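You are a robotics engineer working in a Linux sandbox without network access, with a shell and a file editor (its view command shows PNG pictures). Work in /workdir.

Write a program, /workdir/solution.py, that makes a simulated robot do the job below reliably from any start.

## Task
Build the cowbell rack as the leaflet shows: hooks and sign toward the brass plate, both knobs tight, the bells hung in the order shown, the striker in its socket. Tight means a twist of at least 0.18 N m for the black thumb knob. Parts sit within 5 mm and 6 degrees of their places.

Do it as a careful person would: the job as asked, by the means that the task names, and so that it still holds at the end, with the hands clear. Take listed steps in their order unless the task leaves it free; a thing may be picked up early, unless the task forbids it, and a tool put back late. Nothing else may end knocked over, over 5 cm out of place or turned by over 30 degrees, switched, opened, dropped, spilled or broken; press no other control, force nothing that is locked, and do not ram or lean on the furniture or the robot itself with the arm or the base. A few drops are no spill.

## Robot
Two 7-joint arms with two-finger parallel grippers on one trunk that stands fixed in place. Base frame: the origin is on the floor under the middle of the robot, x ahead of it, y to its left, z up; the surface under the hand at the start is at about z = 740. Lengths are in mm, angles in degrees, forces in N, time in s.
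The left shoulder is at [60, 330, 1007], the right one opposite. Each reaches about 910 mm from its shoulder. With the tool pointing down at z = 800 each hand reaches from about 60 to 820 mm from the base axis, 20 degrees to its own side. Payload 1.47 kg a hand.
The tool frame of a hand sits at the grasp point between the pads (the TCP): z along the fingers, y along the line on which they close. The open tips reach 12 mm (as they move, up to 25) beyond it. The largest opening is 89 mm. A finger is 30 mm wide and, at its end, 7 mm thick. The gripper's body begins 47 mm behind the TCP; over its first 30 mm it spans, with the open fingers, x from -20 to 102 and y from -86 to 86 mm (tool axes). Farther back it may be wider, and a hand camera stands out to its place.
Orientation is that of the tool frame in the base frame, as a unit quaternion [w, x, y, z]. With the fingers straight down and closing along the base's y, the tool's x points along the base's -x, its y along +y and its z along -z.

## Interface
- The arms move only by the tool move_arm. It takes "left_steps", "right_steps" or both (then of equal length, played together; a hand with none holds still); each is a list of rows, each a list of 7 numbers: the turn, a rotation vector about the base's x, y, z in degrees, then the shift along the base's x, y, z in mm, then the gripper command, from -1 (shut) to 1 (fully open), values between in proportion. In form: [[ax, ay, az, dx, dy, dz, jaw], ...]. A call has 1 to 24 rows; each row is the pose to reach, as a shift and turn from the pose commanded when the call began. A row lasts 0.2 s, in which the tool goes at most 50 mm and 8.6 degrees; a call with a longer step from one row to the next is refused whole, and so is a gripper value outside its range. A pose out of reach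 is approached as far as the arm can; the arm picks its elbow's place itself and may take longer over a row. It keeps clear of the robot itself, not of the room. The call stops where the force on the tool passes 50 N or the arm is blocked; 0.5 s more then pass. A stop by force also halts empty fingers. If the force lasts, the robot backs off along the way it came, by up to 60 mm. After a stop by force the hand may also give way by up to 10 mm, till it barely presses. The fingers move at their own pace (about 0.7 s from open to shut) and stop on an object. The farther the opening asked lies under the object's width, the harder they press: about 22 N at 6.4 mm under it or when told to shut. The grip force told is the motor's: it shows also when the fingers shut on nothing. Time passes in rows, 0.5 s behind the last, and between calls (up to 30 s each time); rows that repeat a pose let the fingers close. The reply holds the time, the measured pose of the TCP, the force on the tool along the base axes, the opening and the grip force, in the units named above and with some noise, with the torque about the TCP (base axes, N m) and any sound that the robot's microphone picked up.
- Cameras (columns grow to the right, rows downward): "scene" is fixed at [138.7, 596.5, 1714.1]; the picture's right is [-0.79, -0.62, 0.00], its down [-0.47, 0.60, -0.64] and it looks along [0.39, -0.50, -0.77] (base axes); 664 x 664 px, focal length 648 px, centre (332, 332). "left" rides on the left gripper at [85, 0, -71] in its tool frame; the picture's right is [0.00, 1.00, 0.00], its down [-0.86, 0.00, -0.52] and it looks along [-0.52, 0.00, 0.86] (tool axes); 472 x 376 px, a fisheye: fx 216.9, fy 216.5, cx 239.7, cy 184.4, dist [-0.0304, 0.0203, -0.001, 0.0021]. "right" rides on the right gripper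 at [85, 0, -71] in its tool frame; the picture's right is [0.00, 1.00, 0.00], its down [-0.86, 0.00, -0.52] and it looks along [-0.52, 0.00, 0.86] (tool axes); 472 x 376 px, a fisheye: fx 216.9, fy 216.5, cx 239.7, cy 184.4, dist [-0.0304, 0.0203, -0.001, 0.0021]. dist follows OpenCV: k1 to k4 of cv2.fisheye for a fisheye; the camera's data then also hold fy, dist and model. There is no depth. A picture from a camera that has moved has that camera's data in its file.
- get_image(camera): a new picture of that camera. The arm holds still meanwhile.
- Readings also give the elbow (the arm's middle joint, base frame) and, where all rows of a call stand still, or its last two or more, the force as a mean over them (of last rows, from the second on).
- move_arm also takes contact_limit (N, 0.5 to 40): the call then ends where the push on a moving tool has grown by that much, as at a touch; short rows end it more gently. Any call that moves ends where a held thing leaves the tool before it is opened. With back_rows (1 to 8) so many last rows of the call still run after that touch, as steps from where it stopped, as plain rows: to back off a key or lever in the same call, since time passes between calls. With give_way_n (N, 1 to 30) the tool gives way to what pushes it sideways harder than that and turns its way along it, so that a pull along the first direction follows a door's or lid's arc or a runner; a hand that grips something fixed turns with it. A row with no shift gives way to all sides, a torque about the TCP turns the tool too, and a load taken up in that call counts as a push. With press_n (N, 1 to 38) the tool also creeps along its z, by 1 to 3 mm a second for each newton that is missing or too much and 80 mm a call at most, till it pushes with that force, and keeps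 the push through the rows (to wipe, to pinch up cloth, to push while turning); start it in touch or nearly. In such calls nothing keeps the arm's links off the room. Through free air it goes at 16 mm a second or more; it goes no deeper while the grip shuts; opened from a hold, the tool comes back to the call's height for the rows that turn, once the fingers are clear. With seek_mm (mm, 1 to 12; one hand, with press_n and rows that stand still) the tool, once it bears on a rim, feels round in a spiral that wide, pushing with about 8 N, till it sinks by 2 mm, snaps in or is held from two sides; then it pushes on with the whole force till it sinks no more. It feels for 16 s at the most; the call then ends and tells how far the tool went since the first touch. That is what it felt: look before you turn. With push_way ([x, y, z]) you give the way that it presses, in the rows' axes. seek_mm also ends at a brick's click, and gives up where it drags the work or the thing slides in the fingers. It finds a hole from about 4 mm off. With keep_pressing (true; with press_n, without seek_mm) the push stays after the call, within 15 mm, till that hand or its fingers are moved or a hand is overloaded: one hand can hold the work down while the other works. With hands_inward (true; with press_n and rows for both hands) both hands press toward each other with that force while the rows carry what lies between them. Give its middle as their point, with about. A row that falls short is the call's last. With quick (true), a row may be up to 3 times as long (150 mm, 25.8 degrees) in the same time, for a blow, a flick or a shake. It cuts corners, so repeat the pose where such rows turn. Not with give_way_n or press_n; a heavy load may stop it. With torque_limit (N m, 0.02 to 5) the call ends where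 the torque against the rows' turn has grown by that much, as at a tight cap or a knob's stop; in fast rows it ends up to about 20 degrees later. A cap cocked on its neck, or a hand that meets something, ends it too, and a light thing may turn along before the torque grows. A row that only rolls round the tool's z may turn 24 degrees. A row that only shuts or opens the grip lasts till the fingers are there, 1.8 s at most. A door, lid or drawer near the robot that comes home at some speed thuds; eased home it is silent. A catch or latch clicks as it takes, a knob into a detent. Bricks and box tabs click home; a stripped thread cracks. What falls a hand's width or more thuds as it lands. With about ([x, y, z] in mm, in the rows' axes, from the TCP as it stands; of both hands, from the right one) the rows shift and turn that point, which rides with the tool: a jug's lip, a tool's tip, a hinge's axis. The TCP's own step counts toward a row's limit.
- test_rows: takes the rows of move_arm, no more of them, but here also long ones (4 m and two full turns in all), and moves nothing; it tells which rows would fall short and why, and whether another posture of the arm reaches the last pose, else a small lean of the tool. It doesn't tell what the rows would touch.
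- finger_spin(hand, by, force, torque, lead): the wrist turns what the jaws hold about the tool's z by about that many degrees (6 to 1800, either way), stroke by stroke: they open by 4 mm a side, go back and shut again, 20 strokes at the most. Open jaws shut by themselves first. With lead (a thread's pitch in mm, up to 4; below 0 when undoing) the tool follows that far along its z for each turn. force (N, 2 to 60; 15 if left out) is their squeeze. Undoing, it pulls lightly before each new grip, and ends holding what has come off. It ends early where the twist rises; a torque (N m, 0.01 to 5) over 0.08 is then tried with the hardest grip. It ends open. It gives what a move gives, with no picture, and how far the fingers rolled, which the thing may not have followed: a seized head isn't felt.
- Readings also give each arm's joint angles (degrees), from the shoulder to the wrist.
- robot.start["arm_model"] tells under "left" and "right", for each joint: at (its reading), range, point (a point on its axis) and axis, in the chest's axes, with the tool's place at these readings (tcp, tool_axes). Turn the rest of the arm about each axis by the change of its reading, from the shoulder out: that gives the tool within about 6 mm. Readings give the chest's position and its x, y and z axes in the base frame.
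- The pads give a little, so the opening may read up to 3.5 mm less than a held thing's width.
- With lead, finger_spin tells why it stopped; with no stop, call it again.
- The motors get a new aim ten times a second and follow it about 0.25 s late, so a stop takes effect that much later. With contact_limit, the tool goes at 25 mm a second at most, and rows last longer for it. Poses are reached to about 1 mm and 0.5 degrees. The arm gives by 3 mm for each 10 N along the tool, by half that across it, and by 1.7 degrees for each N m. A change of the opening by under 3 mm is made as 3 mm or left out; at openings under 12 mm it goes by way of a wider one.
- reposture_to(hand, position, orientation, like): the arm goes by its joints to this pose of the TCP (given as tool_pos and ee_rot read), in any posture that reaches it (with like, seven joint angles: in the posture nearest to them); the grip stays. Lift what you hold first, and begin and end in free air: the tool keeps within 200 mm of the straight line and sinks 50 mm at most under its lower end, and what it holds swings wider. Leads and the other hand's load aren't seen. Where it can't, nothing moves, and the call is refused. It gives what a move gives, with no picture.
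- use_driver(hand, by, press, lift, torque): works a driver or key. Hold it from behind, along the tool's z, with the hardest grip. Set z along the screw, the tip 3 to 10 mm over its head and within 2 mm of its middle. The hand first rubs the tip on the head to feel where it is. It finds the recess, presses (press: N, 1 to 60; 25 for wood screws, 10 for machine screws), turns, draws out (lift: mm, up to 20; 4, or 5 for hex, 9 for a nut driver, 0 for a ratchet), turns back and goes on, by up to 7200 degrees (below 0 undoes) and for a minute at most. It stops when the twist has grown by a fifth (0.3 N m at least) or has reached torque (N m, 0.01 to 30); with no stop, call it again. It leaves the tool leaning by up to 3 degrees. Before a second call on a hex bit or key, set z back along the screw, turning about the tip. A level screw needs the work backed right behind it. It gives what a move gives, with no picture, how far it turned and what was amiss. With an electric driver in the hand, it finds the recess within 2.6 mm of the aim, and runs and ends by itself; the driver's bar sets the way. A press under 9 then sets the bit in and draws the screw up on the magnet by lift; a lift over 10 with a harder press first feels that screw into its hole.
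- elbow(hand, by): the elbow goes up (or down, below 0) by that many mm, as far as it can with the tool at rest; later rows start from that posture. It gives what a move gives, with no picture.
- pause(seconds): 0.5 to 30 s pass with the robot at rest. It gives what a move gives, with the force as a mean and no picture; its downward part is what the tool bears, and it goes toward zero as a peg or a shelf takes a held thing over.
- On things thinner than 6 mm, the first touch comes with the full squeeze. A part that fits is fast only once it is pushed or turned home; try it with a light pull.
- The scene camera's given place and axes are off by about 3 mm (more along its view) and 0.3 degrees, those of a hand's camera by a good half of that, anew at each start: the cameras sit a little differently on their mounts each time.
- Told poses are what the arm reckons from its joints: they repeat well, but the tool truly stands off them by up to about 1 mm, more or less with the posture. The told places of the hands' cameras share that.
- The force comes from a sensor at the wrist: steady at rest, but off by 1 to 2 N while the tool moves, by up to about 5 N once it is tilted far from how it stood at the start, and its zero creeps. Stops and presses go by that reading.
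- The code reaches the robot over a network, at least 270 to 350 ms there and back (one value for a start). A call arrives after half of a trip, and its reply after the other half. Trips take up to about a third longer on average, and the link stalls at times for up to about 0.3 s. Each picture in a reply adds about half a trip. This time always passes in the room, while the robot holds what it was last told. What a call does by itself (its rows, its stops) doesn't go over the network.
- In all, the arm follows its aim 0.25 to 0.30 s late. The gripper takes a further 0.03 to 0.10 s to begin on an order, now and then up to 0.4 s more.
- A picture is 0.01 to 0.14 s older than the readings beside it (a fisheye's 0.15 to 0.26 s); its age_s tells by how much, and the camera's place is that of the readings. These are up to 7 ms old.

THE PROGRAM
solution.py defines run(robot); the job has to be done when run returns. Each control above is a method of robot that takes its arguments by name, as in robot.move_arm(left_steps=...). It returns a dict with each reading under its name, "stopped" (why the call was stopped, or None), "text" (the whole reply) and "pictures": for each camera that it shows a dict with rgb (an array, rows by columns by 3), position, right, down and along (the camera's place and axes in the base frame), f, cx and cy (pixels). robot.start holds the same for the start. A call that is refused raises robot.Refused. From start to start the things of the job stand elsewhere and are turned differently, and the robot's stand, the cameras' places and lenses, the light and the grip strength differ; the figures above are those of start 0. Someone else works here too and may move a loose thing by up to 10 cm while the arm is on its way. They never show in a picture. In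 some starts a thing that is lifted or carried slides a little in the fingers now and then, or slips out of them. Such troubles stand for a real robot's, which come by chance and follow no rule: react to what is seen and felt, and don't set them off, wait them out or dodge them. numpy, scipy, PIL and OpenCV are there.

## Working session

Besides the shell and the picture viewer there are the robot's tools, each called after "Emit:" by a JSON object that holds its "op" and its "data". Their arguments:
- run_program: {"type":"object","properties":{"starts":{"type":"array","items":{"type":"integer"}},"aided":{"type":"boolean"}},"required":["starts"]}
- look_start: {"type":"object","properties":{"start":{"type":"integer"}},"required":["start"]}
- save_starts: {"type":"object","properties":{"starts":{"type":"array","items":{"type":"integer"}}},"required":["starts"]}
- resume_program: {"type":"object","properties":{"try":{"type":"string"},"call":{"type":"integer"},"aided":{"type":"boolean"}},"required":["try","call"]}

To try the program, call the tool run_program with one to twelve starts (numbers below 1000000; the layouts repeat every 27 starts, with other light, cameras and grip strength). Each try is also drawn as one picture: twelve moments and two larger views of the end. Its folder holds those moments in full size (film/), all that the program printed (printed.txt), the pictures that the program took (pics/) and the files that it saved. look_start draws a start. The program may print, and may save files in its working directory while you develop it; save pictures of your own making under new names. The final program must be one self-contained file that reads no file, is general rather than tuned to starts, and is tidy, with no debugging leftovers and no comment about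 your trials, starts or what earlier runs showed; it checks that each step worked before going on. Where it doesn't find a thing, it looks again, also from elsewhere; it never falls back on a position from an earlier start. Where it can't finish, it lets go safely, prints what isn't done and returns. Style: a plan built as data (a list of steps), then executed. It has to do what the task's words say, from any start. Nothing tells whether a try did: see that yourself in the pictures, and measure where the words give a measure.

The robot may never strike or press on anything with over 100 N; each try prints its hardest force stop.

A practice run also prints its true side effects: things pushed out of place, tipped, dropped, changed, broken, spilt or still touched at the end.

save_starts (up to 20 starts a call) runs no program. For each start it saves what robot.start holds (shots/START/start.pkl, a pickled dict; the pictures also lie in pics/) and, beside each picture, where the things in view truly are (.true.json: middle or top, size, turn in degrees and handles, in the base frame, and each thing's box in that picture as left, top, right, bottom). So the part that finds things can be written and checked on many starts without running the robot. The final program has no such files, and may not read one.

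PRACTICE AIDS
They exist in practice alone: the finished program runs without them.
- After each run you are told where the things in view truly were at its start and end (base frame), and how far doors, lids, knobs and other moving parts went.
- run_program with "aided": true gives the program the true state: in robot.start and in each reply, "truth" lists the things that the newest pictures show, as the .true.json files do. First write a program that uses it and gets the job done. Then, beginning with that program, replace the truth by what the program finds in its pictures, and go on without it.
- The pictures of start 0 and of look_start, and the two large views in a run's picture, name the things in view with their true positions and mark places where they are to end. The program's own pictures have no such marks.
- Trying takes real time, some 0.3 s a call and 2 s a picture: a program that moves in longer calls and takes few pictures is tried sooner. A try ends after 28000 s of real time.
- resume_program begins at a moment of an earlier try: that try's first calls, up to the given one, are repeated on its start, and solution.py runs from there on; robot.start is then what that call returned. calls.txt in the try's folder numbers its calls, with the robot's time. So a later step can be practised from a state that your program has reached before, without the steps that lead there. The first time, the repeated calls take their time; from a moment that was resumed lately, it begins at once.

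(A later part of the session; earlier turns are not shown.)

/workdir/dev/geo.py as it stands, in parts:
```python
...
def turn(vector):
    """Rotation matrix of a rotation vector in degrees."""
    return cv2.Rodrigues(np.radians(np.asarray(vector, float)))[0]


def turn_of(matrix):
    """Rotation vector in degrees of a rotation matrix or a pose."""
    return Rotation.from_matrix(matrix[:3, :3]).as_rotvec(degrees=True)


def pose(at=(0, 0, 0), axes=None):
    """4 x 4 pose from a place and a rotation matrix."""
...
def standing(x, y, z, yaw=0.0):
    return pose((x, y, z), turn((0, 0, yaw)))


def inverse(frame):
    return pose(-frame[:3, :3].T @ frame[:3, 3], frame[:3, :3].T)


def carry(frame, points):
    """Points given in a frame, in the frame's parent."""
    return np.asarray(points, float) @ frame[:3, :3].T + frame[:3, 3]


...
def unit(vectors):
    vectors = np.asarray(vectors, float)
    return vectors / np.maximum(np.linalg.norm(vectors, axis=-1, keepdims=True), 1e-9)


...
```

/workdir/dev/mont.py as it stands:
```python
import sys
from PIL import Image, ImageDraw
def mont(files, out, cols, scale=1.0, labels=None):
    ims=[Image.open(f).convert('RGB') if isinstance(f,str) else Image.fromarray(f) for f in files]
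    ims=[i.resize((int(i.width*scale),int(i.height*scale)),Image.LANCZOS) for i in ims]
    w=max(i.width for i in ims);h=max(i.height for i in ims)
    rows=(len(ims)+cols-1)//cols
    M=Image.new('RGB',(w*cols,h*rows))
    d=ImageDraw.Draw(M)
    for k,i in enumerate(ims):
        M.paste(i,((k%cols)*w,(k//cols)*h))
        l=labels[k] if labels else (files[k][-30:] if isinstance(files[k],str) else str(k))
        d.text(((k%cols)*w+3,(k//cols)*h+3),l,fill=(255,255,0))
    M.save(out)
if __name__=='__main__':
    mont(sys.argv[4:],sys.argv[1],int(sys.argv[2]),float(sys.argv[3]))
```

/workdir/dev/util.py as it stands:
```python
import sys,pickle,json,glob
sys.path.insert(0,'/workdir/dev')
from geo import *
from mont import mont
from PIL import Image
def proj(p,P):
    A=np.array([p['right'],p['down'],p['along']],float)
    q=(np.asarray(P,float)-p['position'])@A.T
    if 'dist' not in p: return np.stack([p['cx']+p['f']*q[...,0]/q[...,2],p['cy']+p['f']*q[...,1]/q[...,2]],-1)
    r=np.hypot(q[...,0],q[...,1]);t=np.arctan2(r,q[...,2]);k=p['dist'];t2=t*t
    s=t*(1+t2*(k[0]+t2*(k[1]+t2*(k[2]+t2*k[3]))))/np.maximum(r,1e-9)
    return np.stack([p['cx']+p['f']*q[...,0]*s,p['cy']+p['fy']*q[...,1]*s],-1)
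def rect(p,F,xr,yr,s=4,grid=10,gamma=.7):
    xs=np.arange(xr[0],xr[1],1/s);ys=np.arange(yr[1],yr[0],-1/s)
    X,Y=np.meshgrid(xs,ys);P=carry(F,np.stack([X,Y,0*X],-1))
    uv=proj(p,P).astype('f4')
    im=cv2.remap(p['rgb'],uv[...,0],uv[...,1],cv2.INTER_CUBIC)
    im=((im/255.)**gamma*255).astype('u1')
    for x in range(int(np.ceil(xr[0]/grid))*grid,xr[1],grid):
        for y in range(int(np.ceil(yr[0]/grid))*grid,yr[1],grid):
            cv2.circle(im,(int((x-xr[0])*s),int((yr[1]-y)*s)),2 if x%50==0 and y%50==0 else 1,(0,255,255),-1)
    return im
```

View /workdir/v/a.png

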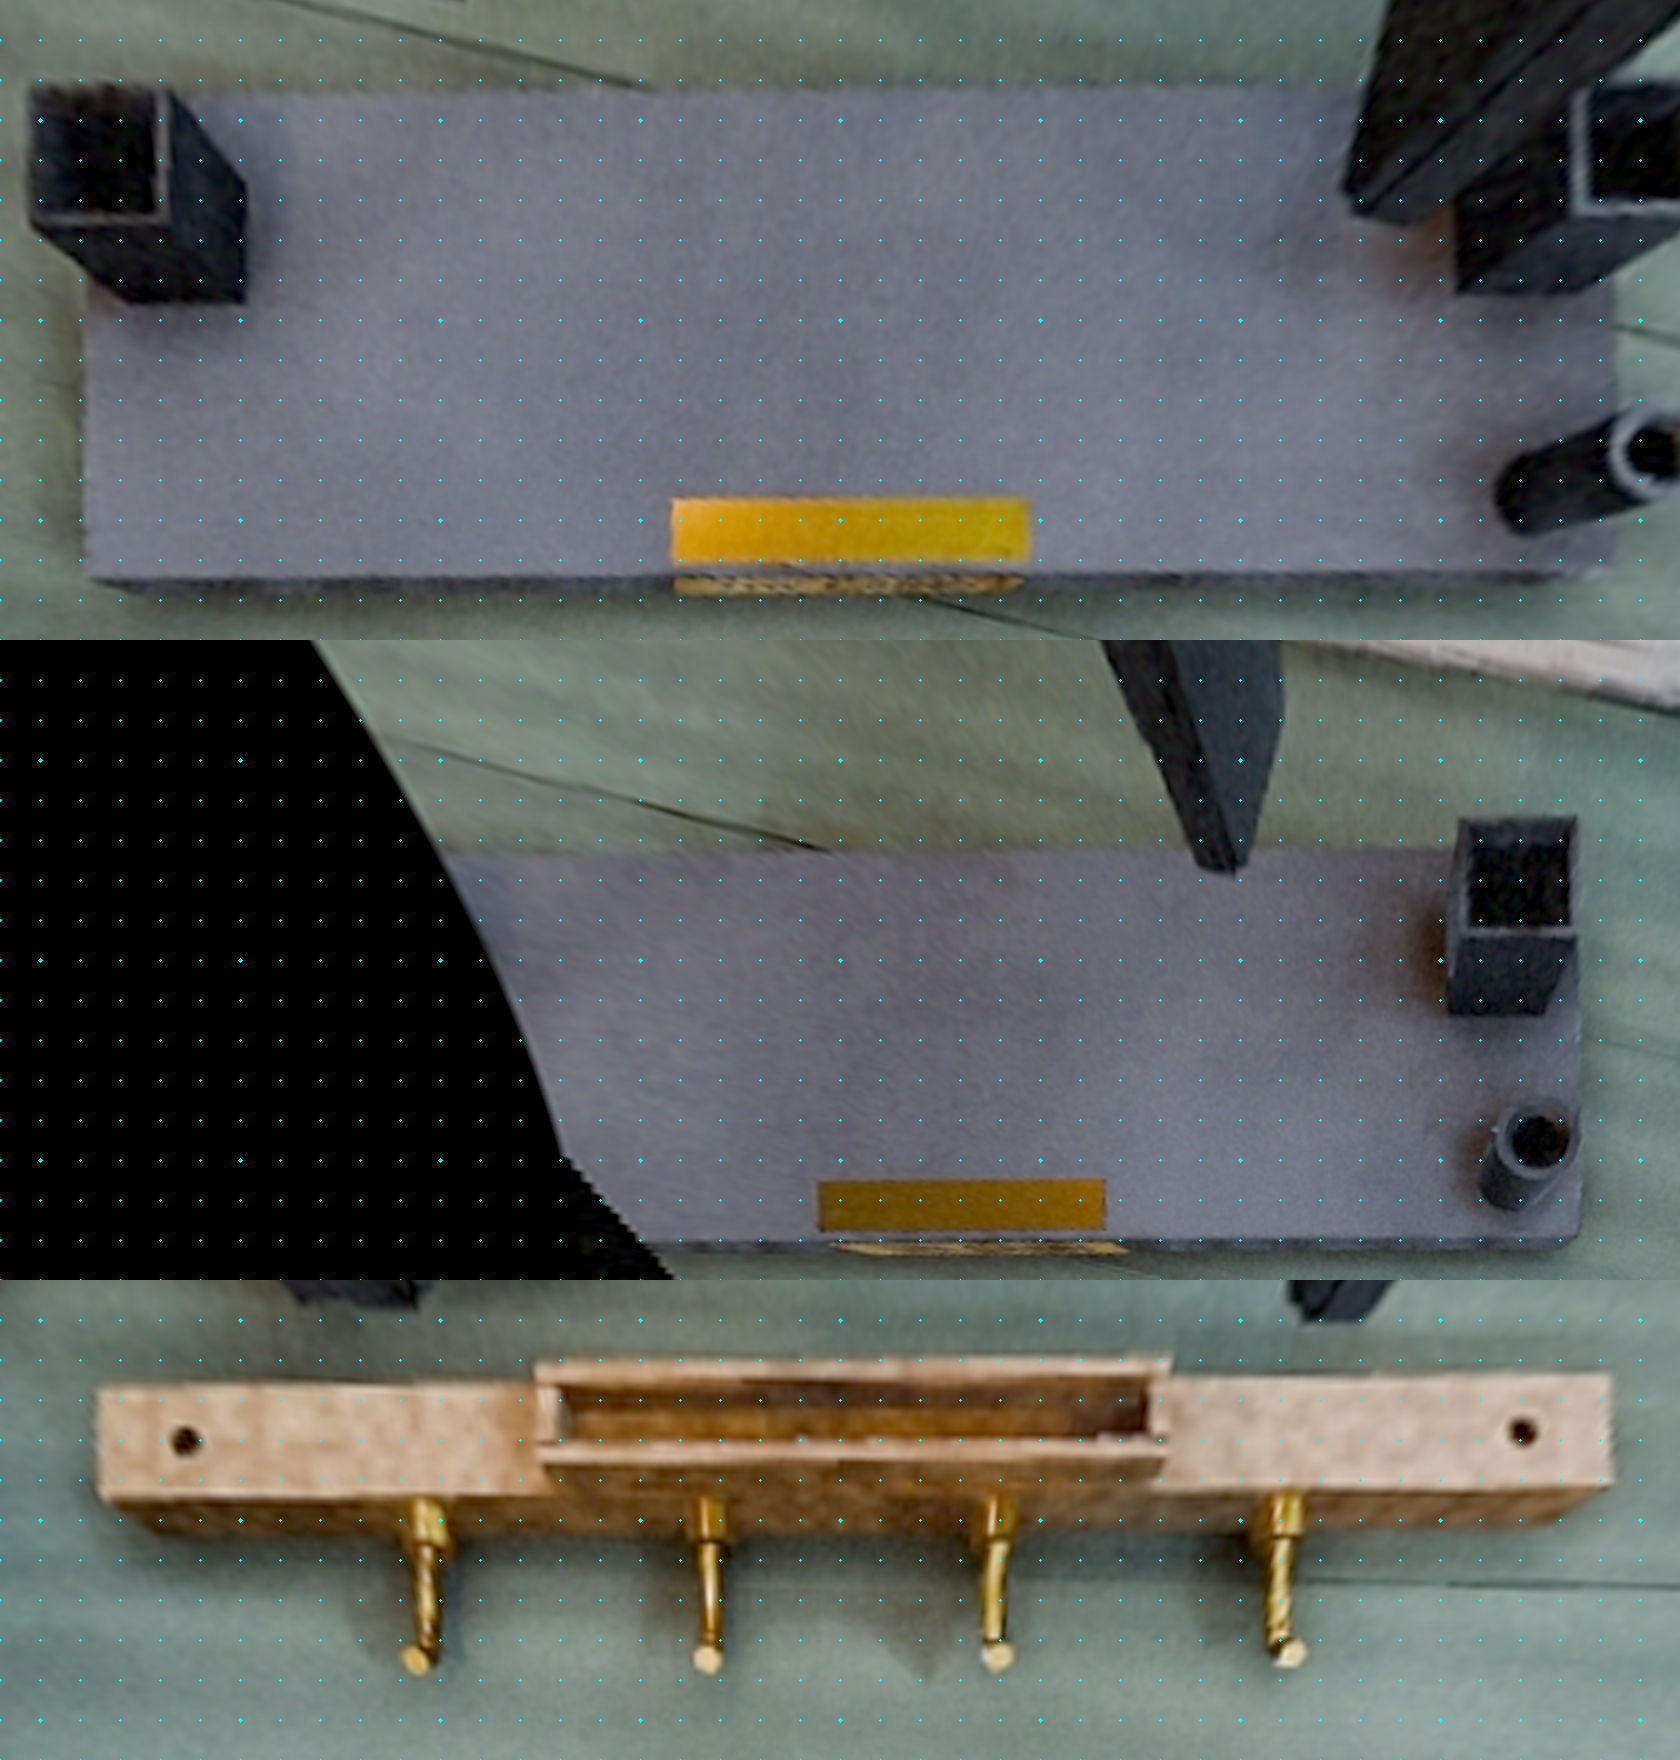

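```bash
cd /workdir; cat > solution.py <<'E'
import sys; sys.path.insert(0,'/workdir/dev')
from geo import *
import pickle
def quat2R(q): return Rotation.from_quat([q[1],q[2],q[3],q[0]]).as_matrix()
def down(yaw,tilt=0):
    c,s=np.cos(np.radians(yaw)),np.sin(np.radians(yaw))
    return np.array([[c,s,0],[s,-c,0],[0,0,-1.]])@turn((0,tilt,0))
def run(robot):
    st={'r':robot.start}
    log=[]
    cmd={h:pose(robot.start[h+'_tool_pos'],quat2R(robot.start[h+'_ee_rot'])) for h in('left','right')}
    def goto(h,p,R,jaw=1):
        d=np.array(p)-cmd[h][:3,3]; w=turn_of(R@cmd[h][:3,:3].T)
        n=int(max(1,np.ceil(np.linalg.norm(d)/45),np.ceil(np.linalg.norm(w)/8)))
        rows=[[*(w*min(k+1,n)/n),*(d*min(k+1,n)/n),jaw] for k in range(min(n+4,24))]
        st['r']=r=robot.move_arm(**{h+'_steps':rows})
        cmd[h]=pose(p,R)
        print(h,np.round(p,1),'->',np.round(r[h+'_tool_pos']-np.array(p),1),np.round(turn_of(quat2R(r[h+'_ee_rot'])@R.T),2),r[h+'_joint angles'],r['stopped'],r[h+'_grip_width'],r[h+'_wrist_force'])
    def pic(c):
        r=robot.get_image(camera=c); log.append((c,r)); return r
    def look(h,target,yaw,dist,tilt=0,jaw=1):
        R=down(yaw,tilt)
        cam=np.array(target)-dist*(R@np.array([-.52,0,.86]))
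        p=cam-R@np.array([85,0,-71.])
        goto(h,p,R,jaw); return pic(h)
    # layout 8
    B=standing(707,-161,740,-83)
    for tgt,z,ds in [([450,-407],785,150),([538,-495],790,150)]:
        for yaw in [120,60,0,-60]: look('right',[*tgt,z],yaw,ds)
    goto('right',[600,-480,900],down(0))
    for yaw in [0,60,113]: look('right',[716,-477,800],yaw,150,tilt=-10 if yaw>100 else 0)
    goto('right',[600,-400,900],down(100))
    for yaw in [100,40,-20,-80]: look('right',carry(B,[168,0,40]),yaw,150)
    goto('right',[560,-250,920],down(-40))
    for yaw in [-40,20,80]: look('right',carry(B,[0,-20,20]),yaw,230)
    for yaw in [80,20,-40]: look('right',[432,-121,755],yaw,230)
    for yaw in [-90,-30,30,90]: look('right',[400,-220,765],yaw,170)
    goto('right',[430,-130,850],down(140))
    for j in [1,.7,.45,.3,.15,-.1,-.4,-.7,-1]:
        goto('right',[560,-330,830],down(60),j); pic('right')
    goto('right',[450,-450,1050],down(90))
    goto('left',[480,150,1050],down(180))
    for yaw in [150,100,40]: pass
    pickle.dump(log,open('log.pkl','wb'))
    for yaw in [-150,-90,-30,30,90]: look('left',[448,224,880],yaw,230)
    for yaw in [90,30,-30,-90]: look('left',[614,366,770],yaw,200 if yaw>-80 else 330)
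    goto('left',[500,100,1050],down(-90))
    for yaw in [-90,-20,50]: look('left',[509,-16,751],yaw,150)
    goto('left',[620,0,860],down(0))
    for yaw in [0,-60,-120]: look('left',carry(B,[-168,20,40]),yaw,160)
    goto('left',[560,0,900],down(-60))
    for j in [1,.45,-.1,-.7,-1]:
        goto('left',[560,60,830],down(-60),j); pic('left')
    pickle.dump(log,open('log.pkl','wb'))
E
```

```text
(no output)
```

Emit:
{"op": "run_program", "data": {"starts": [8]}}

```text
start 8: the program ran to its end; ended at 217 s after 117 calls; force stops 0; side effects: none; picture: runs/004_start8/film.png
truly, at the start (base frame, mm): slate rack base middle [707.0, -161.0, 765.0], turned -83.0 degrees; oak post middle [397.0, 192.0, 840.0], turned -58.0 degrees; oak post middle [499.0, 256.0, 840.0], turned -58.0 degrees; hook beam middle [432.0, -121.0, 753.0], turned -90.0 degrees; supper sign middle [614.0, 366.0, 765.0], turned -15.0 degrees; red cowbell middle [716.0, -477.0, 782.0], turned 113.0 degrees; yellow cowbell middle [538.0, -495.0, 778.0], turned -85.0 degrees; green cowbell middle [450.0, -407.0, 776.0], turned -97.0 degrees; white cowbell middle [359.0, -252.0, 773.0], turned -74.0 degrees; bell striker middle [448.0, 224.0, 805.0], turned -58.0 degrees; black thumb knob middle [361.0, -164.0, 751.0], turned 140.0 degrees; black thumb knob middle [509.0, -16.0, 751.0], turned 94.0 degrees; wooden parts holder middle [448.0, 224.0, 760.0], turned 32.0 degrees
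truly, at the end (base frame, mm): slate rack base middle [707.0, -161.0, 765.0], turned -83.0 degrees; oak post middle [397.0, 192.0, 840.0], turned -58.0 degrees; oak post middle [499.0, 256.0, 840.0], turned -58.0 degrees; hook beam middle [432.0, -121.0, 753.0], turned -90.0 degrees; supper sign middle [614.0, 366.0, 765.0], turned -15.0 degrees; red cowbell middle [716.0, -477.0, 782.0], turned 113.0 degrees; yellow cowbell middle [538.0, -495.0, 778.0], turned -85.0 degrees; green cowbell middle [450.0, -407.0, 776.0], turned -97.0 degrees; white cowbell middle [359.0, -252.0, 773.0], turned -74.0 degrees; bell striker middle [448.0, 224.0, 805.0], turned -58.0 degrees; black thumb knob middle [361.0, -164.0, 751.0], turned 140.0 degrees; black thumb knob middle [509.0, -16.0, 751.0], turned 94.0 degrees; wooden parts holder middle [448.0, 224.0, 760.0], turned 32.0 degrees; bell rack leaflet middle [912.0, -123.0, 873.0], turned -88.0 degrees
.8] -> [ 0.5 -0.2 -0.2] [ 0.16 -0.   -0.16] [-5.2, -16.2, 14.1, 126.5, 4.1, 69.3, 96.8] None 88.7 [-0.1, -0.2, 0.2]
left [614. 385. 871.] -> [-0.3  0.1  0.1] [ 0.16 -0.   -0.16] [-11.7, 22.3, 6.8, 104.3, -3.3, 53.6, 86.4] None 88.7 [-0.2, -0.3, 0.4]
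left [630.5 375.5 871. ] -> [0.1 0.2 0.2] [0.11 0.03 0.02] [-17.7, 25.8, 15.2, 99.8, -8.1, 55.5, 30.8] None 88.7 [-0.3, -0.2, 0.2]
left [630.5 356.5 871. ] -> [ 0.7 -0.1 -0.2] [ 0.11 -0.03 -0.13] [-25.5, 27.3, 26.8, 99.9, -14.6, 56.1, -23.2] None 88.7 [-0.6, 0.0, 0.5]
left [614.  279.4 982.8] -> [ 0.4  0.3 -0.1] [ 0.   -0.16 -0.08] [-28.4, 20.1, 39.9, 93.6, -13.5, 71.0, -75.9] None 88.7 [-0.8, -0.3, 0.3]
left [ 500  100 1050] -> [0.6 0.  0.2] [ 0.   -0.16 -0.08] [-18.7, 4.8, 48.3, 99.4, -3.7, 77.2, -59.8] None 88.7 [-0.7, -0.4, 0.2]
left [509.  -9. 809.] -> [-0.1  0.5  0. ] [ 0.   -0.16 -0.  ] [1.5, 36.3, 40.9, 104.2, -30.1, 50.8, -33.5] None 88.7 [-0.7, -0.2, 0.6]
left [502.4 -13.6 809. ] -> [0.5 0.2 0.7] [-0.23  0.04 -0.15] [12.1, 31.8, 28.9, 105.4, -19.8, 47.9, 30.6] None 88.7 [-0.7, -0.6, 0.2]
left [504.5 -21.4 809. ] -> [0.3 0.5 0.1] [-0.2   0.16  0.05] [25.1, 30.2, 14.8, 104.2, -9.9, 46.8, 94.8] None 88.7 [-0.8, -0.6, 0.2]
left [620   0 860] -> [-0.1  0.7 -0.3] [0.11 0.11 0.23] [16.2, 43.5, 21.1, 74.7, -15.9, 64.8, 39.0] None 88.7 [-1.0, -0.4, 0.4]
left [704.6   8.2 846.6] -> [-1.6  1.5  0.1] [0.   0.   0.11] [24.8, 69.8, 7.0, 27.4, -6.6, 82.9, 28.1] None 88.7 [-0.9, -0.2, 0.1]
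left [705.5   9.7 846.6] -> [-0.7  1.2 -0.2] [-0.06 -0.1   0.1 ] [24.5, 73.2, 10.0, 21.3, -9.6, 85.7, -31.8] None 88.7 [-0.7, -0.4, 0.3]
left [707.3   9.7 846.6] -> [-2.8  1.3  0. ] [-0.16  0.04 33.49] [24.4, 74.5, 12.2, 18.9, -11.6, 86.8, -58.2] None 88.7 [-0.4, -0.6, 0.9]
left [560   0 900] -> [-3.2  1.4 -0.5] [ 0.1  -0.06 33.65] [28.5, 27.7, 6.2, 91.1, -3.4, 61.4, 9.2] None 88.7 [-0.3, -0.5, 0.0]
left [560  60 830] -> [-3.4  1.3  0.2] [ 0.1  -0.06 33.51] [24.0, 27.1, 5.0, 104.2, -3.2, 48.8, 4.1] None 88.7 [-0.8, -0.4, 0.3]
left [560  60 830] -> [-3.4  1.3  0.3] [ 0.1  -0.06 33.51] [24.0, 27.1, 5.0, 104.2, -3.2, 48.8, 4.1] None 64.7 [-0.7, -0.7, 0.0]
left [560  60 830] -> [-3.3  1.3  0.3] [ 0.1  -0.06 33.51] [24.0, 27.1, 5.0, 104.2, -3.2, 48.8, 4.1] None 40.0 [-0.6, -0.4, 0.3]
left [560  60 830] -> [-3.4  1.3  0.3] [ 0.1  -0.06 33.51] [24.0, 27.1, 5.0, 104.2, -3.2, 48.8, 4.1] None 12.8 [-0.6, -0.4, 0.2]
left [560  60 830] -> [-3.4  1.3  0.3] [ 0.1  -0.06 33.51] [24.0, 27.1, 5.0, 104.2, -3.2, 48.8, 4.1] None 0.0 [-0.7, -0.6, 0.3]
```

```bash
cd /workdir; cat > dev/shapes.py <<'E'
from geo import *
# ---------------------------------------------------------------- solid models

def ring(half_x, half_y, z, bevel=0.0, at=(0, 0)):
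    """Level rectangle, with cut corners if bevelled."""
    a, b = half_x, half_y
    if bevel:
        corners = [(a, b - bevel), (a - bevel, b), (bevel - a, b), (-a, b - bevel)]
    else:
        corners = [(a, b), (-a, b)]
    corners += [(-x, -y) for x, y in corners]
    return np.array([(at[0] + x, at[1] + y, z) for x, y in corners], float)


def circle(centre, radius, axis=(0, 0, 1), sides=16):
    axis = unit(axis)
    u = unit(np.cross((0, 1, 0) if abs(axis[2]) > 0.9 else (0, 0, 1), axis))
    angles = np.arange(sides) * 2 * np.pi / sides
    return centre + radius * (np.outer(np.cos(angles), u) + np.outer(np.sin(angles), np.cross(axis, u)))


def box(half_x, half_y, low, high, at=(0, 0)):
    return ring(half_x, half_y, low, at=at), ring(half_x, half_y, high, at=at)


def rod(a, b, radius, end_radius=None, sides=16):
    a, b = np.array(a, float), np.array(b, float)
    return circle(a, radius, b - a, sides), circle(b, end_radius or radius, b - a, sides)


class Shape:
    """A rigid thing: convex solids, each spanned between two rings, and outlines drawn on them."""

    def __init__(self, solids, marks=(), step=3.0, counts=None):
        edges, planes, self.first_plane = [], [], []
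        for low, high in solids:
            middle = (low.mean(0) + high.mean(0)) / 2
            next_low, next_high = np.roll(low, -1, 0), np.roll(high, -1, 0)
            normals = unit(np.vstack([np.cross(next_high - low, high - next_low),
                                      np.cross(low, next_low).sum(0), np.cross(high, next_high).sum(0)]))
            spots = np.vstack([(low + next_high) / 2, low[0], high[0]])
            normals *= np.sign(np.sum(normals * (spots - middle), 1))[:, None]
            self.first_plane.append(sum(len(p) for p in planes))
            planes.append(np.c_[normals, np.sum(normals * spots, 1)])
            for i in range(len(low)):
                edges += [(low[i], next_low[i], normals[i], normals[-2]),
                          (high[i], next_high[i], normals[i], normals[-1]),
                          (low[i], high[i], normals[i], normals[(i - 1) % len(low)])]
        creased = [a @ b < 0.68 for _, _, a, b in edges]
        for outline, normal in marks:
            edges += [(a, b, normal, normal) for a, b in zip(outline, np.roll(outline, -1, 0))]
            creased += [True] * len(outline)
        a, b, first, second = (np.array(column, float) for column in zip(*edges))
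        length = np.linalg.norm(b - a, axis=1)
        self.counts = counts if counts is not None else np.ceil(length / step).astype(int).clip(1)
        edge = np.repeat(np.arange(len(a)), self.counts)
        share = np.concatenate([(np.arange(n) + 0.5) / n for n in self.counts])
        self.points = a[edge] + share[:, None] * (b - a)[edge]
        self.tangents = unit(b - a)[edge]
        self.spacing = (length / self.counts)[edge]
        self.first, self.second, self.creased = first[edge], second[edge], np.array(creased)[edge]
        self.planes = np.vstack(planes)
        self.solids = solids
        corners = np.vstack([np.vstack(solid) for solid in solids])
        self.corners = corners
        self.middle = (corners.min(0) + corners.max(0)) / 2
        self.radius = np.linalg.norm(corners - self.middle, axis=1).max()

    def hides(self, eye, points, margin=0.0):
        """Which points the shape, grown by the margin, hides from the eye (all in its own frame)."""
        normals, offsets = self.planes[:, :3], self.planes[:, 3] + margin
        room = offsets - normals @ eye
        rate = (points - eye) @ normals.T
        with np.errstate(divide='ignore', invalid='ignore'):
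            crossing = room / rate
        enter = np.maximum.reduceat(np.where(rate < 0, crossing, 0), self.first_plane, 1)
        leave = np.minimum.reduceat(np.where(rate >= 0, crossing, 1), self.first_plane, 1)
        return np.any(enter < np.minimum(leave, 1), 1)

    def seen_edges(self, eye):
        """Indices of the edge points that show from the eye, and which of them are on an outline."""
        rays = unit(eye - self.points)
        first, second = np.sum(rays * self.first, 1), np.sum(rays * self.second, 1)
        outline = (first > 0) != (second > 0)
        index = np.flatnonzero(outline | (self.creased & (first > 0) & (second > 0)))
        index = index[~self.hides(eye, self.points[index], -0.15)]
        return index, outline[index]
E
cat > dev/fitter.py <<'E'
from shapes import *
class View:
    def __init__(self, name, reply):
        p = reply['pictures'][name]
        self.name, self.rgb, self.data = name, np.asarray(p['rgb']), p
        u, _, v = np.linalg.svd(np.array([p['right'], p['down'], p['along']], float).T)
        self.told = pose(p['position'], u @ v)
        self.frame = self.told
        self.hands = {}
        for h in ('left','right'):
            q=reply[h+'_ee_rot']
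            self.hands[h]=(pose(reply[h+'_tool_pos'],Rotation.from_quat([*q[1:],q[0]]).as_matrix()),reply[h+'_grip_width'])
        im = self.rgb.astype('f4')
        mix = np.array([[.33,.34,.33],[.8,-.8,0],[.35,.35,-.7]],'f4')
        self.image = cv2.GaussianBlur(im @ mix.T,(0,0),0.6)
        self.valid=np.ones(im.shape[:2],'u1')
        if 'dist' in p:
            yy,xx=np.indices(im.shape[:2]); self.valid[np.hypot(xx-p['cx'],yy-p['cy'])>228]=0
            self.valid[yy>305]=0
        self.valid[:3]=0;self.valid[-3:]=0;self.valid[:,:3]=0;self.valid[:,-3:]=0
    def project(self,P):
        p=self.data;q=(P-self.frame[:3,3])@self.frame[:3,:3]
        if 'dist' not in p: return np.stack([p['cx']+p['f']*q[...,0]/q[...,2],p['cy']+p['f']*q[...,1]/q[...,2]],-1)+OFF
        r=np.hypot(q[...,0],q[...,1]);t=np.arctan2(r,q[...,2]);k=p['dist'];t2=t*t
        s=t*(1+t2*(k[0]+t2*(k[1]+t2*(k[2]+t2*k[3]))))/np.maximum(r,1e-9)
        return np.stack([p['cx']+p['f']*q[...,0]*s,p['cy']+p['fy']*q[...,1]*s],-1)+OFF
    def inside(self,uv):
        h,w=self.valid.shape
        i=np.rint(uv).astype(int)
        return self.valid[i[:,1].clip(0,h-1),i[:,0].clip(0,w-1)]>0
OFF=0.0
def find_edges(view,uv,n,reach):
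    t=np.stack([-n[:,1],n[:,0]],1)
    d=np.arange(-reach-1.5,reach+1.6,.5)
    prof=0
    for a in (-1.3,0,1.3):
        at=(uv[:,None]+d[None,:,None]*n[:,None]+a*t[:,None]).astype('f4')
        prof=prof+cv2.remap(view.image,at[...,0],at[...,1],cv2.INTER_CUBIC,borderMode=cv2.BORDER_REPLICATE)/3
    g=np.linalg.norm(prof[:,4:]-prof[:,:-4],axis=2); d=d[2:-2]
    level=(prof[:,2:-2,0]+30)
    l,m,r=g[:,:-2],g[:,1:-1],g[:,2:]
    peak=(m>l)&(m>=r)
    off=d[1:-1]+np.where(peak,.25*(l-r)/np.minimum(l-2*m+r,-1e-6),0)
    c=m/np.sqrt(level[:,1:-1].clip(20))
    s=np.where(peak,c**3/(c**3+1.6**3),0)
    k=np.argsort(-s,1)[:,:4]
    return np.take_along_axis(off,k,1),np.take_along_axis(s,k,1)
def edge_rows(view,shape,F,blockers):
    eye=carry(inverse(F),view.frame[:3,3])
    idx,outl=shape.seen_edges(eye)
    P=carry(F,shape.points[idx]); uv=view.project(P)
    ok=view.inside(uv)
    for s,G,m in blockers:
        if ok.any():
            Gi=inverse(G); ok[ok]=~s.hides(carry(Gi,view.frame[:3,3]),carry(Gi,P[ok]),m)
    idx,P,uv,outl=idx[ok],P[ok],uv[ok],outl[ok]
    D=np.stack([view.project(P+e)-uv for e in np.eye(3)*.1],2)*10
    t=np.einsum('nij,nj->ni',D,shape.tangents[idx]@F[:3,:3].T)
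    px=np.linalg.norm(t,axis=1)*shape.spacing[idx]
    t=unit(t); n=np.stack([t[:,1],-t[:,0]],1)
    g=np.einsum('ni,nij->nj',n,D)
    return idx,P,uv,n,g,np.minimum(px/3,1.5),outl
def draw(view,items,scale=3,blockers=(),crop=None,gamma=.7):
    im=cv2.resize(view.rgb,None,fx=scale,fy=scale,interpolation=cv2.INTER_CUBIC)
    im=((im/255.)**gamma*255).astype('u1')
    allu=[]
    for s,F in items:
        uv=edge_rows(view,s,F,blockers)[2]; allu.append(uv)
        for u in uv: cv2.circle(im,tuple(np.rint((u+.5)*scale-.5).astype(int)),0 if scale<4 else 1,(0,255,255),-1)
    if crop is not None:
        u=np.vstack(allu)
        if len(u):
            c=((u.min(0)+u.max(0))/2*scale).astype(int); w,h=crop
            im=cv2.copyMakeBorder(im,h,h,w,w,cv2.BORDER_CONSTANT)[c[1]+h-h//2:c[1]+h+h//2,c[0]+w-w//2:c[0]+w+w//2]
    return im
E
cat > dev/models0.py <<'E'
from shapes import *
UP=(0,0,1)
def base(p,**k):
    S=[box(p['hx'],p['hy'],0,p['t'])]+[box(p['so'],p['so'],p['t'],p['h'],(s*p['sx'],p['sy'])) for s in(-1,1)]+[rod((p['rx'],p['ry'],p['t']),(p['rx'],p['ry'],p['rh']),p['ro'])]
    M=[(ring(p['si'],p['si'],p['h'],at=(s*p['sx'],p['sy'])),UP) for s in(-1,1)]+[(circle((p['rx'],p['ry'],p['rh']),p['ri']),UP),(ring(p['bx'],p['bw'],p['t']+p['bt'],at=(0,p['by'])),UP)]
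    return Shape(S,M,**k)
base.p=dict(hx=195,hy=62,t=16,so=15,si=12,h=50,sx=168,sy=22,rx=174,ry=-42,rh=50,ro=10,ri=6.5,bx=45,bw=8,by=-52,bt=.6)
def beam(p,**k):
    S=[box(p['hx'],p['hy'],0,p['t']),box(p['ox'],p['oy'],p['t'],p['h'])]
    for x in(-3,-1,1,3):
        x=x*p['px']
        S+=[rod((x,-p['hy'],p['z0']),(x,-p['cy'],p['z0']),p['cr'],sides=10),rod((x,-p['cy'],p['z0']),(x,-p['y1'],p['z1']),p['r'],sides=10),rod((x,-p['y1'],p['z1']),(x,-p['y2'],p['z2']),p['r'],sides=10)]
    M=[(ring(p['ix'],p['iy'],p['h']),UP)]+[(circle((s*p['sx'],0,p['t']),p['hr'],sides=10),UP) for s in(-1,1)]
    return Shape(S,M,**k)
beam.p=dict(hx=190,hy=14,t=16,ox=77,oy=12,h=27,ix=72,iy=7,sx=168,hr=3.7,px=36,z0=8,cy=24,cr=4.5,r=3,y1=51,z1=8,y2=54,z2=16)
def bell(p,**k):
    S=[(ring(p['a0'],p['b0'],0,p['c0']),ring(p['a1'],p['b1'],p['h'],p['c1']))]
    for s in(-1,1):
        S+=[(ring(p['t'],p['w'],p['h'],at=(s*p['lx0'],0)),ring(p['t'],p['w'],p['lh'],at=(s*p['lx'],0)))]
        S+=[tuple(np.array([(x,y,z+dz) for y,dz in[(-p['w'],0),(p['w'],0),(p['w'],-2.2),(-p['w'],-2.2)]]) for x,z in[(s*(p['lx']+p['t']),p['lh']+1),(0,p['top'])])]
    return Shape(S,step=2,**k)
def bellp(a,b,top): return dict(a0=a/2,b0=b/2,c0=4,a1=a*.35,b1=b*.33,c1=3,h=top-29,t=1,w=5,lx0=13,lx=13,lh=top-8,top=top)
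def post(p,**k):
    return Shape([box(p['a'],p['a'],0,p['h']),rod((0,0,p['h']),(0,0,p['top']),p['r'],sides=10)],**k)
post.p=dict(a=11,h=150,top=177,r=3)
def knob(p,**k):
    return Shape([rod((0,0,0),(0,0,p['h']),p['r'],p['r1'],sides=20),rod((0,0,p['h']),(0,0,p['top']),p['r1'],p['r2'],sides=20)],**k)
knob.p=dict(r=14,r1=14,r2=3,h=19,top=22)
def sign(p,**k):
    return Shape([box(p['a'],p['b'],0,p['h'])],[(np.array([(x,-p['b'],z) for x,z in[(-p['lx'],p['l0']),(p['lx'],p['l0']),(p['lx'],p['l1']),(-p['lx'],p['l1'])]]),(0,-1,0))],**k)
sign.p=dict(a=70,b=6,h=50,lx=66,l0=13,l1=47)
def striker(p,**k):
    return Shape([rod((0,0,0),(0,0,p['h0']),p['r'],sides=12),rod((0,0,p['h0']),(0,0,p['h1']),p['R0'],p['R']),rod((0,0,p['h1']),(0,0,p['h2']),p['R']),rod((0,0,p['h2']),(0,0,p['top']),p['R'],p['R1'])],**k)
striker.p=dict(r=5.5,h0=84,h1=89,h2=101,top=106,R=12,R0=8,R1=7)
def holder(p,**k):
    return Shape([box(p['a'],p['b'],0,p['t'])]+[box(p['so'],p['so'],p['t'],p['h'],(s*p['sx'],0)) for s in(-1,1)]+[rod((0,0,p['t']),(0,0,p['h']),p['ro'])],**k)
holder.p=dict(a=90,b=30,t=12,so=16,h=40,sx=60,ro=10)
E
cat > dev/dims.py <<'E'
from util import *
from fitter import *
import fitter, models0 as m
def grip_block(w):
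    S=[]
    tip=25-13*(w/89)**2
    for s in(-1,1):
        S.append(box(15,4.5,tip-42,tip,(0,s*(w/2+4))))
        S.append((ring(15,12,tip-30,at=(0,s*(w/2+12))),ring(18,22,-60,at=(0,s*(w/4+28)))))
    return Shape(S)
def load(run):
    L=pickle.load(open(run+'/log.pkl','rb'))
    return [View(c,r) for c,r in L if c!='scene']
P={'base':dict(m.base.p),'beam':dict(m.beam.p),'post':dict(m.post.p),'knob':dict(m.knob.p),'sign':dict(m.sign.p),'striker':dict(m.striker.p),'holder':dict(m.holder.p),
 'red':m.bellp(63,43,83),'yellow':m.bellp(56,38,77),'green':m.bellp(49,34,71),'white':m.bellp(44,30,66)}
FN={k:getattr(m,k,m.bell) for k in P}
def bodies(s):
    T={}
    for c in ['scene','left','right']:
        for t in json.load(open(f'/workdir/shots/{s}/pics/000_{c}.true.json'))['things']: T[(t['name'],tuple(t['centre']))]=t
    out=[]
    for t in T.values():
        k=[k for k in P if k in t['name'].split()]
        if not k: continue
        F=standing(*t['centre'][:2],t['foot_top_z'][0],t['yaw'])
        if k[0]=='beam': F=F@pose((0,21.5,0))
        out.append([k[0],F])
        if k[0]=='striker' : out.append(['holder',standing(*t['centre'][:2],740,t['yaw']+90)]) if not any('holder' in u['name'] for u in T.values()) else None
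    return out
if __name__=='__main__':
    sets=[(load('/workdir/runs/003_start0'),bodies(0)),(load('/workdir/runs/004_start8'),bodies(8))]
    names=[(k,a) for k in P for a in P[k]]
    N=len(names); ip={n:i for i,n in enumerate(names)}
    P0={k:dict(v) for k,v in P.items()}
    ib={};im={};iv={}
    for si,(V,B) in enumerate(sets):
        for bi in range(len(B)): ib[si,bi]=N;N+=6
        for h in('left','right'): im[si,h]=N;N+=6
        for vi in range(len(V)): iv[si,vi]=N;N+=6
    sig=np.ones(N)*3.
    for (si,bi),i in ib.items(): sig[i:i+6]=[3,3,.05,.0002,.0002,.05 if sets[si][1][bi][0] not in('knob','striker') else 1e-4]
    for i in im.values(): sig[i:i+6]=[2,2,2,.004,.004,.004]
    for i in iv.values(): sig[i:i+6]=[.3,.3,.3,.0007,.0007,.0007]
    X=np.zeros(N); B0=[[b[1].copy() for b in B] for V,B in sets]
    tw=lambda x:pose(x[:3],turn(np.degrees(x[3:])))
    for reach,s0,s1 in [(6,3,2),(5,2,1.5),(4,1.5,1),(3,1,.7),(3,.8,.6),(2,.6,.5),(2,.5,.5)]:
        SH={k:FN[k](P[k]) for k in P}
        dS={}
        for k,a in names:
            q=dict(P[k]);q[a]+=.01;dS[k,a]=(FN[k](q,counts=SH[k].counts).points-SH[k].points)*100
        blocks=[]
        for si,(V,B) in enumerate(sets):
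            for vi,v in enumerate(V):
                T,w=v.hands[v.name]; gb=(grip_block(w),T,2.)
                for bi,(k,F) in enumerate(B):
                    if np.linalg.norm(F[:3,3]-v.frame[:3,3])>380: continue
                    bl=[gb]+[(SH[k2],F2,-.1) for j,(k2,F2) in enumerate(B) if j!=bi]
                    idx,Pw,uv,n,g,wt,outl=edge_rows(v,SH[k],F,bl)
                    if len(idx)<10: continue
                    off,s=find_edges(v,uv,n,reach)
                    gb_=g@F[:3,:3]; gc=-g@v.frame[:3,:3]; q=carry(inverse(v.frame),Pw)
                    Jc=np.c_[gc,np.cross(q,gc)]
                    J=np.c_[np.stack([np.sum(gb_*dS[k,a][idx],1) for a in P[k]],1),gb_,np.cross(SH[k].points[idx],gb_),Jc,Jc]
                    cols=np.r_[[ip[k,a] for a in P[k]],ib[si,bi]+np.arange(6),im[si,v.name]+np.arange(6),iv[si,vi]+np.arange(6)]
                    blocks.append((cols,J,off,s,wt))
        d=np.zeros(N)
        for sg in np.linspace(s0,s1,6):
            H=np.diag(1/sig**2);b=-X/sig**2; e2=0;ew=0
            for cols,J,off,s,wt in blocks:
                r=off-(J@d[cols])[:,None]
                w=s*np.exp(-.5*(r/sg)**2); w=w/(w.sum(1,keepdims=True)+.25)*wt[:,None]
                e2+=(w*r*r).sum();ew+=w.sum()
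                H[np.ix_(cols,cols)]+=(J.T*w.sum(1))@J/(4*sg**2); b[cols]+=J.T@(w*off).sum(1)/(4*sg**2)
            d=np.linalg.solve(H,b)
        X+=d; print(reach,np.sqrt(e2/ew),ew)
        for (k,a),i in ip.items(): P[k][a]=P0[k][a]+X[i]
        for (si,bi),i in ib.items(): sets[si][1][bi][1]=B0[si][bi]@tw(X[i:i+6])
        for (si,vi),i in iv.items():
            v=sets[si][0][vi]; j=im[si,v.name]; v.frame=v.told@tw(X[j:j+6])@tw(X[i:i+6])
    sd=np.sqrt(np.diag(np.linalg.inv(H)))
    for k in P: print(k,' '.join(f'{a}={P[k][a]:.1f}'+('?' if sd[ip[k,a]]>.4 else '') for a in P[k]))
    for k,i in im.items(): print(k,np.round(X[i:i+3],2),np.round(np.degrees(X[i+3:i+6]),2))
    print('view sd',np.round(np.std([X[i:i+6] for i in iv.values()],0)*[1,1,1,57,57,57],2))
    for (si,bi),i in ib.items(): print(si,sets[si][1][bi][0],np.round(sets[si][1][bi][1][:3,3]-B0[si][bi][:3,3],1)[:2],round(np.degrees(X[i+5]),1),end='; ')
    pickle.dump((sets,P),open('/workdir/v/dims.pkl','wb'))
E
cd dev; time python3 dims.py
```

```text
Traceback (most recent call last):
  File "/workdir/dev/dims.py", line 31, in <module>
    sets=[(load('/workdir/runs/003_start0'),bodies(0)),(load('/workdir/runs/004_start8'),bodies(8))]
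           ~~~~^^^^^^^^^^^^^^^^^^^^^^^^^^^^
  File "/workdir/dev/dims.py", line 13, in load
    return [View(c,r) for c,r in L if c!='scene']
            ~~~~^^^^^
  File "/workdir/dev/fitter.py", line 11, in __init__
    q=reply[h+'_ee_rot']
      ~~~~~^^^^^^^^^^^^^
KeyError: 'left_ee_rot'

real	0m0.559s
user	0m0.512s
sys	0m0.102s
```

```bash
cd /workdir/dev; python3 - <<'E'
import pickle
L=pickle.load(open('/workdir/runs/004_start8/log.pkl','rb'))
print([i for i,(c,r) in enumerate(L) if 'left_ee_rot' not in r], L[0][1]['text'])
L=pickle.load(open('/workdir/runs/003_start0/log.pkl','rb'))
print([i for i,(c,r) in enumerate(L) if 'left_ee_rot' not in r], list(L[0][1]), L[-2][1]['text'])
E
grep -v "^TEST" ../runs/004_start8/printed.txt | head -30 | cut -c1-190
```

```text
[0, 1, 2, 3, 4, 5, 6, 7, 8, 9, 10, 11, 12, 13, 14, 15, 16, 17, 18, 19, 20, 21, 22, 23, 24, 25, 26, 27, 28, 29, 30, 31, 32, 33, 34, 35, 36, 37, 38, 39, 40, 41, 42, 43, 44, 45, 46, 47, 48, 49, 50, 51, 52, 53] taken
[0, 1, 2, 3, 4, 5, 6, 7, 8, 9, 10, 11, 12, 13, 14, 15, 16, 17] ['stopped', 'text', 'taken', 'truth', 'pictures'] taken
right [ 453.5 -413.1  843. ] -> [ 0.4 -0.   0. ] [0.06 0.1  0.16] [75.0, -17.3, -86.8, 139.9, -25.2, 44.1, -113.2] None 88.7 [-0.1, -0.1, 0.0]
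right [ 446.5 -413.1  843. ] -> [0.8 0.1 0. ] [0. 0. 0.] [60.9, -8.1, -73.2, 142.1, -11.8, 40.9, -63.2] None 88.7 [0.1, -0.1, 0.1]
right [ 443. -407.  843.] -> [0.6 0.2 0.2] [0.   0.11 0.11] [48.9, -6.5, -60.4, 143.1, -8.7, 40.5, -4.9] None 88.7 [-0.2, -0.1, -0.1]
right [ 446.5 -400.9  843. ] -> [0.  0.3 0. ] [ 0.06  0.1  -0.1 ] [41.5, -4.7, -52.1, 142.8, -5.5, 40.2, 53.8] None 88.7 [0.0, -0.2, -0.2]
right [ 541.5 -501.1  848. ] -> [0.7 0.1 0.1] [0.11 0.2  0.1 ] [12.6, 19.7, -34.1, 116.3, 14.7, 48.3, -150.0] None 88.7 [0.0, -0.1, 0.0]
right [ 534.5 -501.1  848. ] -> [0.6 0.2 0. ] [ 0.06 -0.1  -0.1 ] [21.9, 20.9, -44.3, 118.0, 19.6, 48.3, -93.6] None 88.7 [-0.2, 0.0, -0.1]
right [ 531. -495.  848.] -> [ 0.2  0.3 -0.2] [0. 0. 0.] [33.6, 25.1, -56.6, 118.6, 27.4, 50.4, -38.7] None 88.7 [0.1, 0.1, 0.1]
right [ 534.5 -488.9  848. ] -> [-0.1  0.9 -0.3] [-0.02 -0.26 -0.26] [42.2, 32.4, -66.6, 117.7, 37.5, 54.4, 15.6] None 88.7 [-0.1, -0.2, 0.0]
right [ 600 -480  900] -> [-0.2  0.1  0.4] [0.   0.11 0.23] [28.0, 30.7, -52.3, 100.0, 26.9, 62.8, -33.3] None 88.7 [-0.1, -0.2, 0.0]
right [ 709. -477.  858.] -> [0.2 0.5 0.2] [0. 0. 0.] [12.0, 53.1, -42.4, 67.4, 34.6, 71.6, -29.0] None 88.7 [-0.2, -0.1, -0.1]
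right [ 712.5 -483.1  858. ] -> [0.5 0.4 0.5] [-0.1  -0.06 -0.1 ] [6.0, 51.2, -32.6, 65.7, 26.4, 70.1, -85.4] None 88.7 [-0.1, 0.0, 0.0]
right [ 714.8 -474.1  858.3] -> [ 0.4  0.5 -0.3] [-0.04  0.12 -0.01] [9.5, 45.1, -28.3, 76.9, 13.5, 56.8, -130.3] None 88.7 [0.1, -0.3, 0.4]
right [ 600 -400  900] -> [-0.1  0.5 -0.7] [-0.25  0.06 -0.02] [22.1, 20.9, -33.1, 105.2, 13.1, 57.8, -116.3] None 88.7 [-0.2, -0.2, 0.1]
right [ 728.7 -334.6  838. ] -> [ 0.2  1.1 -0.1] [-0.25  0.06  0.14] [15.7, 50.4, -26.1, 68.1, 21.6, 66.1, -110.8] None 88.7 [-0.1, -0.2, 0.2]
right [ 722.1 -332.2  838. ] -> [ 0.3  0.3 -0.2] [0.   0.   0.13] [22.1, 51.6, -36.1, 70.4, 30.1, 67.2, -55.0] None 88.7 [-0.3, 0.0, 0.3]
right [ 720.9 -325.4  838. ] -> [0.  0.8 0.1] [ 0.21 -0.15 -0.17] [27.7, 54.5, -45.2, 70.6, 38.2, 69.5, 2.2] None 88.7 [-0.2, -0.2, 0.2]
right [ 726.3 -320.9  838. ] -> [0.3 0.5 0. ] [ 0.01 -0.16 -0.18] [30.6, 59.3, -53.2, 67.6, 46.0, 73.4, 60.2] None 88.7 [-0.3, -0.1, 0.3]
right [ 560 -250  920] -> [0.6 0.5 0.3] [-0.11  0.04  0.01] [71.8, 24.3, -70.0, 111.9, 25.9, 62.0, 30.6] None 88.7 [-0.1, -0.3, 0.2]
right [ 713.7 -185.7  886.8] -> [ 0.2  0.6 -0.6] [-0.11  0.04  0.01] [38.1, 54.5, -47.8, 62.6, 38.1, 77.4, 35.7] None 88.7 [-0.3, -0.1, 0.1]
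right [ 719.7 -151.6  886.8] -> [-0.1  0.4  0.1] [-0.23 -0.04  0.04] [33.9, 55.1, -38.0, 55.6, 30.9, 77.8, -17.5] None 88.7 [-0.2, -0.2, 0.2]
right [ 693.2 -129.4  886.8] -> [0.3 0.7 0.3] [ 0.    0.   -0.14] [36.4, 47.8, -31.7, 66.1, 24.1, 72.3, -73.8] None 88.7 [-0.2, 0.1, 0.3]
right [438.  -86.9 881.8] -> [0.6 0.1 0.5] [ 0.    0.   -0.14] [69.3, 3.2, -36.9, 128.8, 2.6, 48.6, -49.1] None 88.7 [-0.2, 0.0, 0.3]
right [ 464.5 -109.2  881.8] -> [0.2 0.6 0.1] [0.09 0.13 0.04] [67.0, 6.0, -39.0, 126.2, 5.1, 49.4, 4.8] None 88.7 [-0.2, 0.1, 0.2]
right [ 458.5 -143.2  881.8] -> [ 0.7  0.4 -0.2] [ 0.22 -0.08  0.12] [65.9, 1.3, -41.0, 130.9, 1.4, 48.0, 63.9] None 88.7 [-0.2, 0.1, 0.2]
right [ 400.  -223.4  840.2] -> [ 0.8  0.6 -0.1] [ 0.24 -0.08  0.16] [54.9, -11.5, -38.3, 150.1, -11.0, 39.3, 115.5] None 88.7 [-0.2, 0.0, 0.3]
right [ 402.9 -221.7  840.2] -> [ 0.2  0.7 -0.1] [ 0.06  0.22 -0.27] [64.0, -12.2, -47.4, 149.2, -13.8, 40.1, 58.1] None 88.7 [-0.3, -0.1, 0.2]
right [ 402.9 -218.3  840.2] -> [ 0.4  0.6 -0.2] [-0.14  0.08  0.02] [75.9, -15.3, -59.0, 148.6, -20.2, 41.3, 3.4] None 88.7 [-0.3, -0.1, 0.2]
right [ 400.  -216.6  840.2] -> [ 0.3  0.2 -0.3] [-0.08 -0.08 -0.16] [86.0, -22.5, -68.9, 148.4, -31.0, 44.4, -47.9] None 88.7 [-0.1, -0.2, 0.1]
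right [ 430 -130  850] -> [0.4 0.2 0.2] [-0.18  0.19 -0.24] [122.8, -22.9, -92.8, 135.1, -31.4, 48.5, -88.0] None 88.7 [-0.2, 0.0, 0.3]
right [ 560 -330  830] -> [ 0.5  0.1 -0.3] [0.1  0.06 0.1 ] [129.6, -26.8, -126.4, 119.0, -29.0, 48.1, -39.8] None 88.7 [-0.3, -0.1, 0.1]
```

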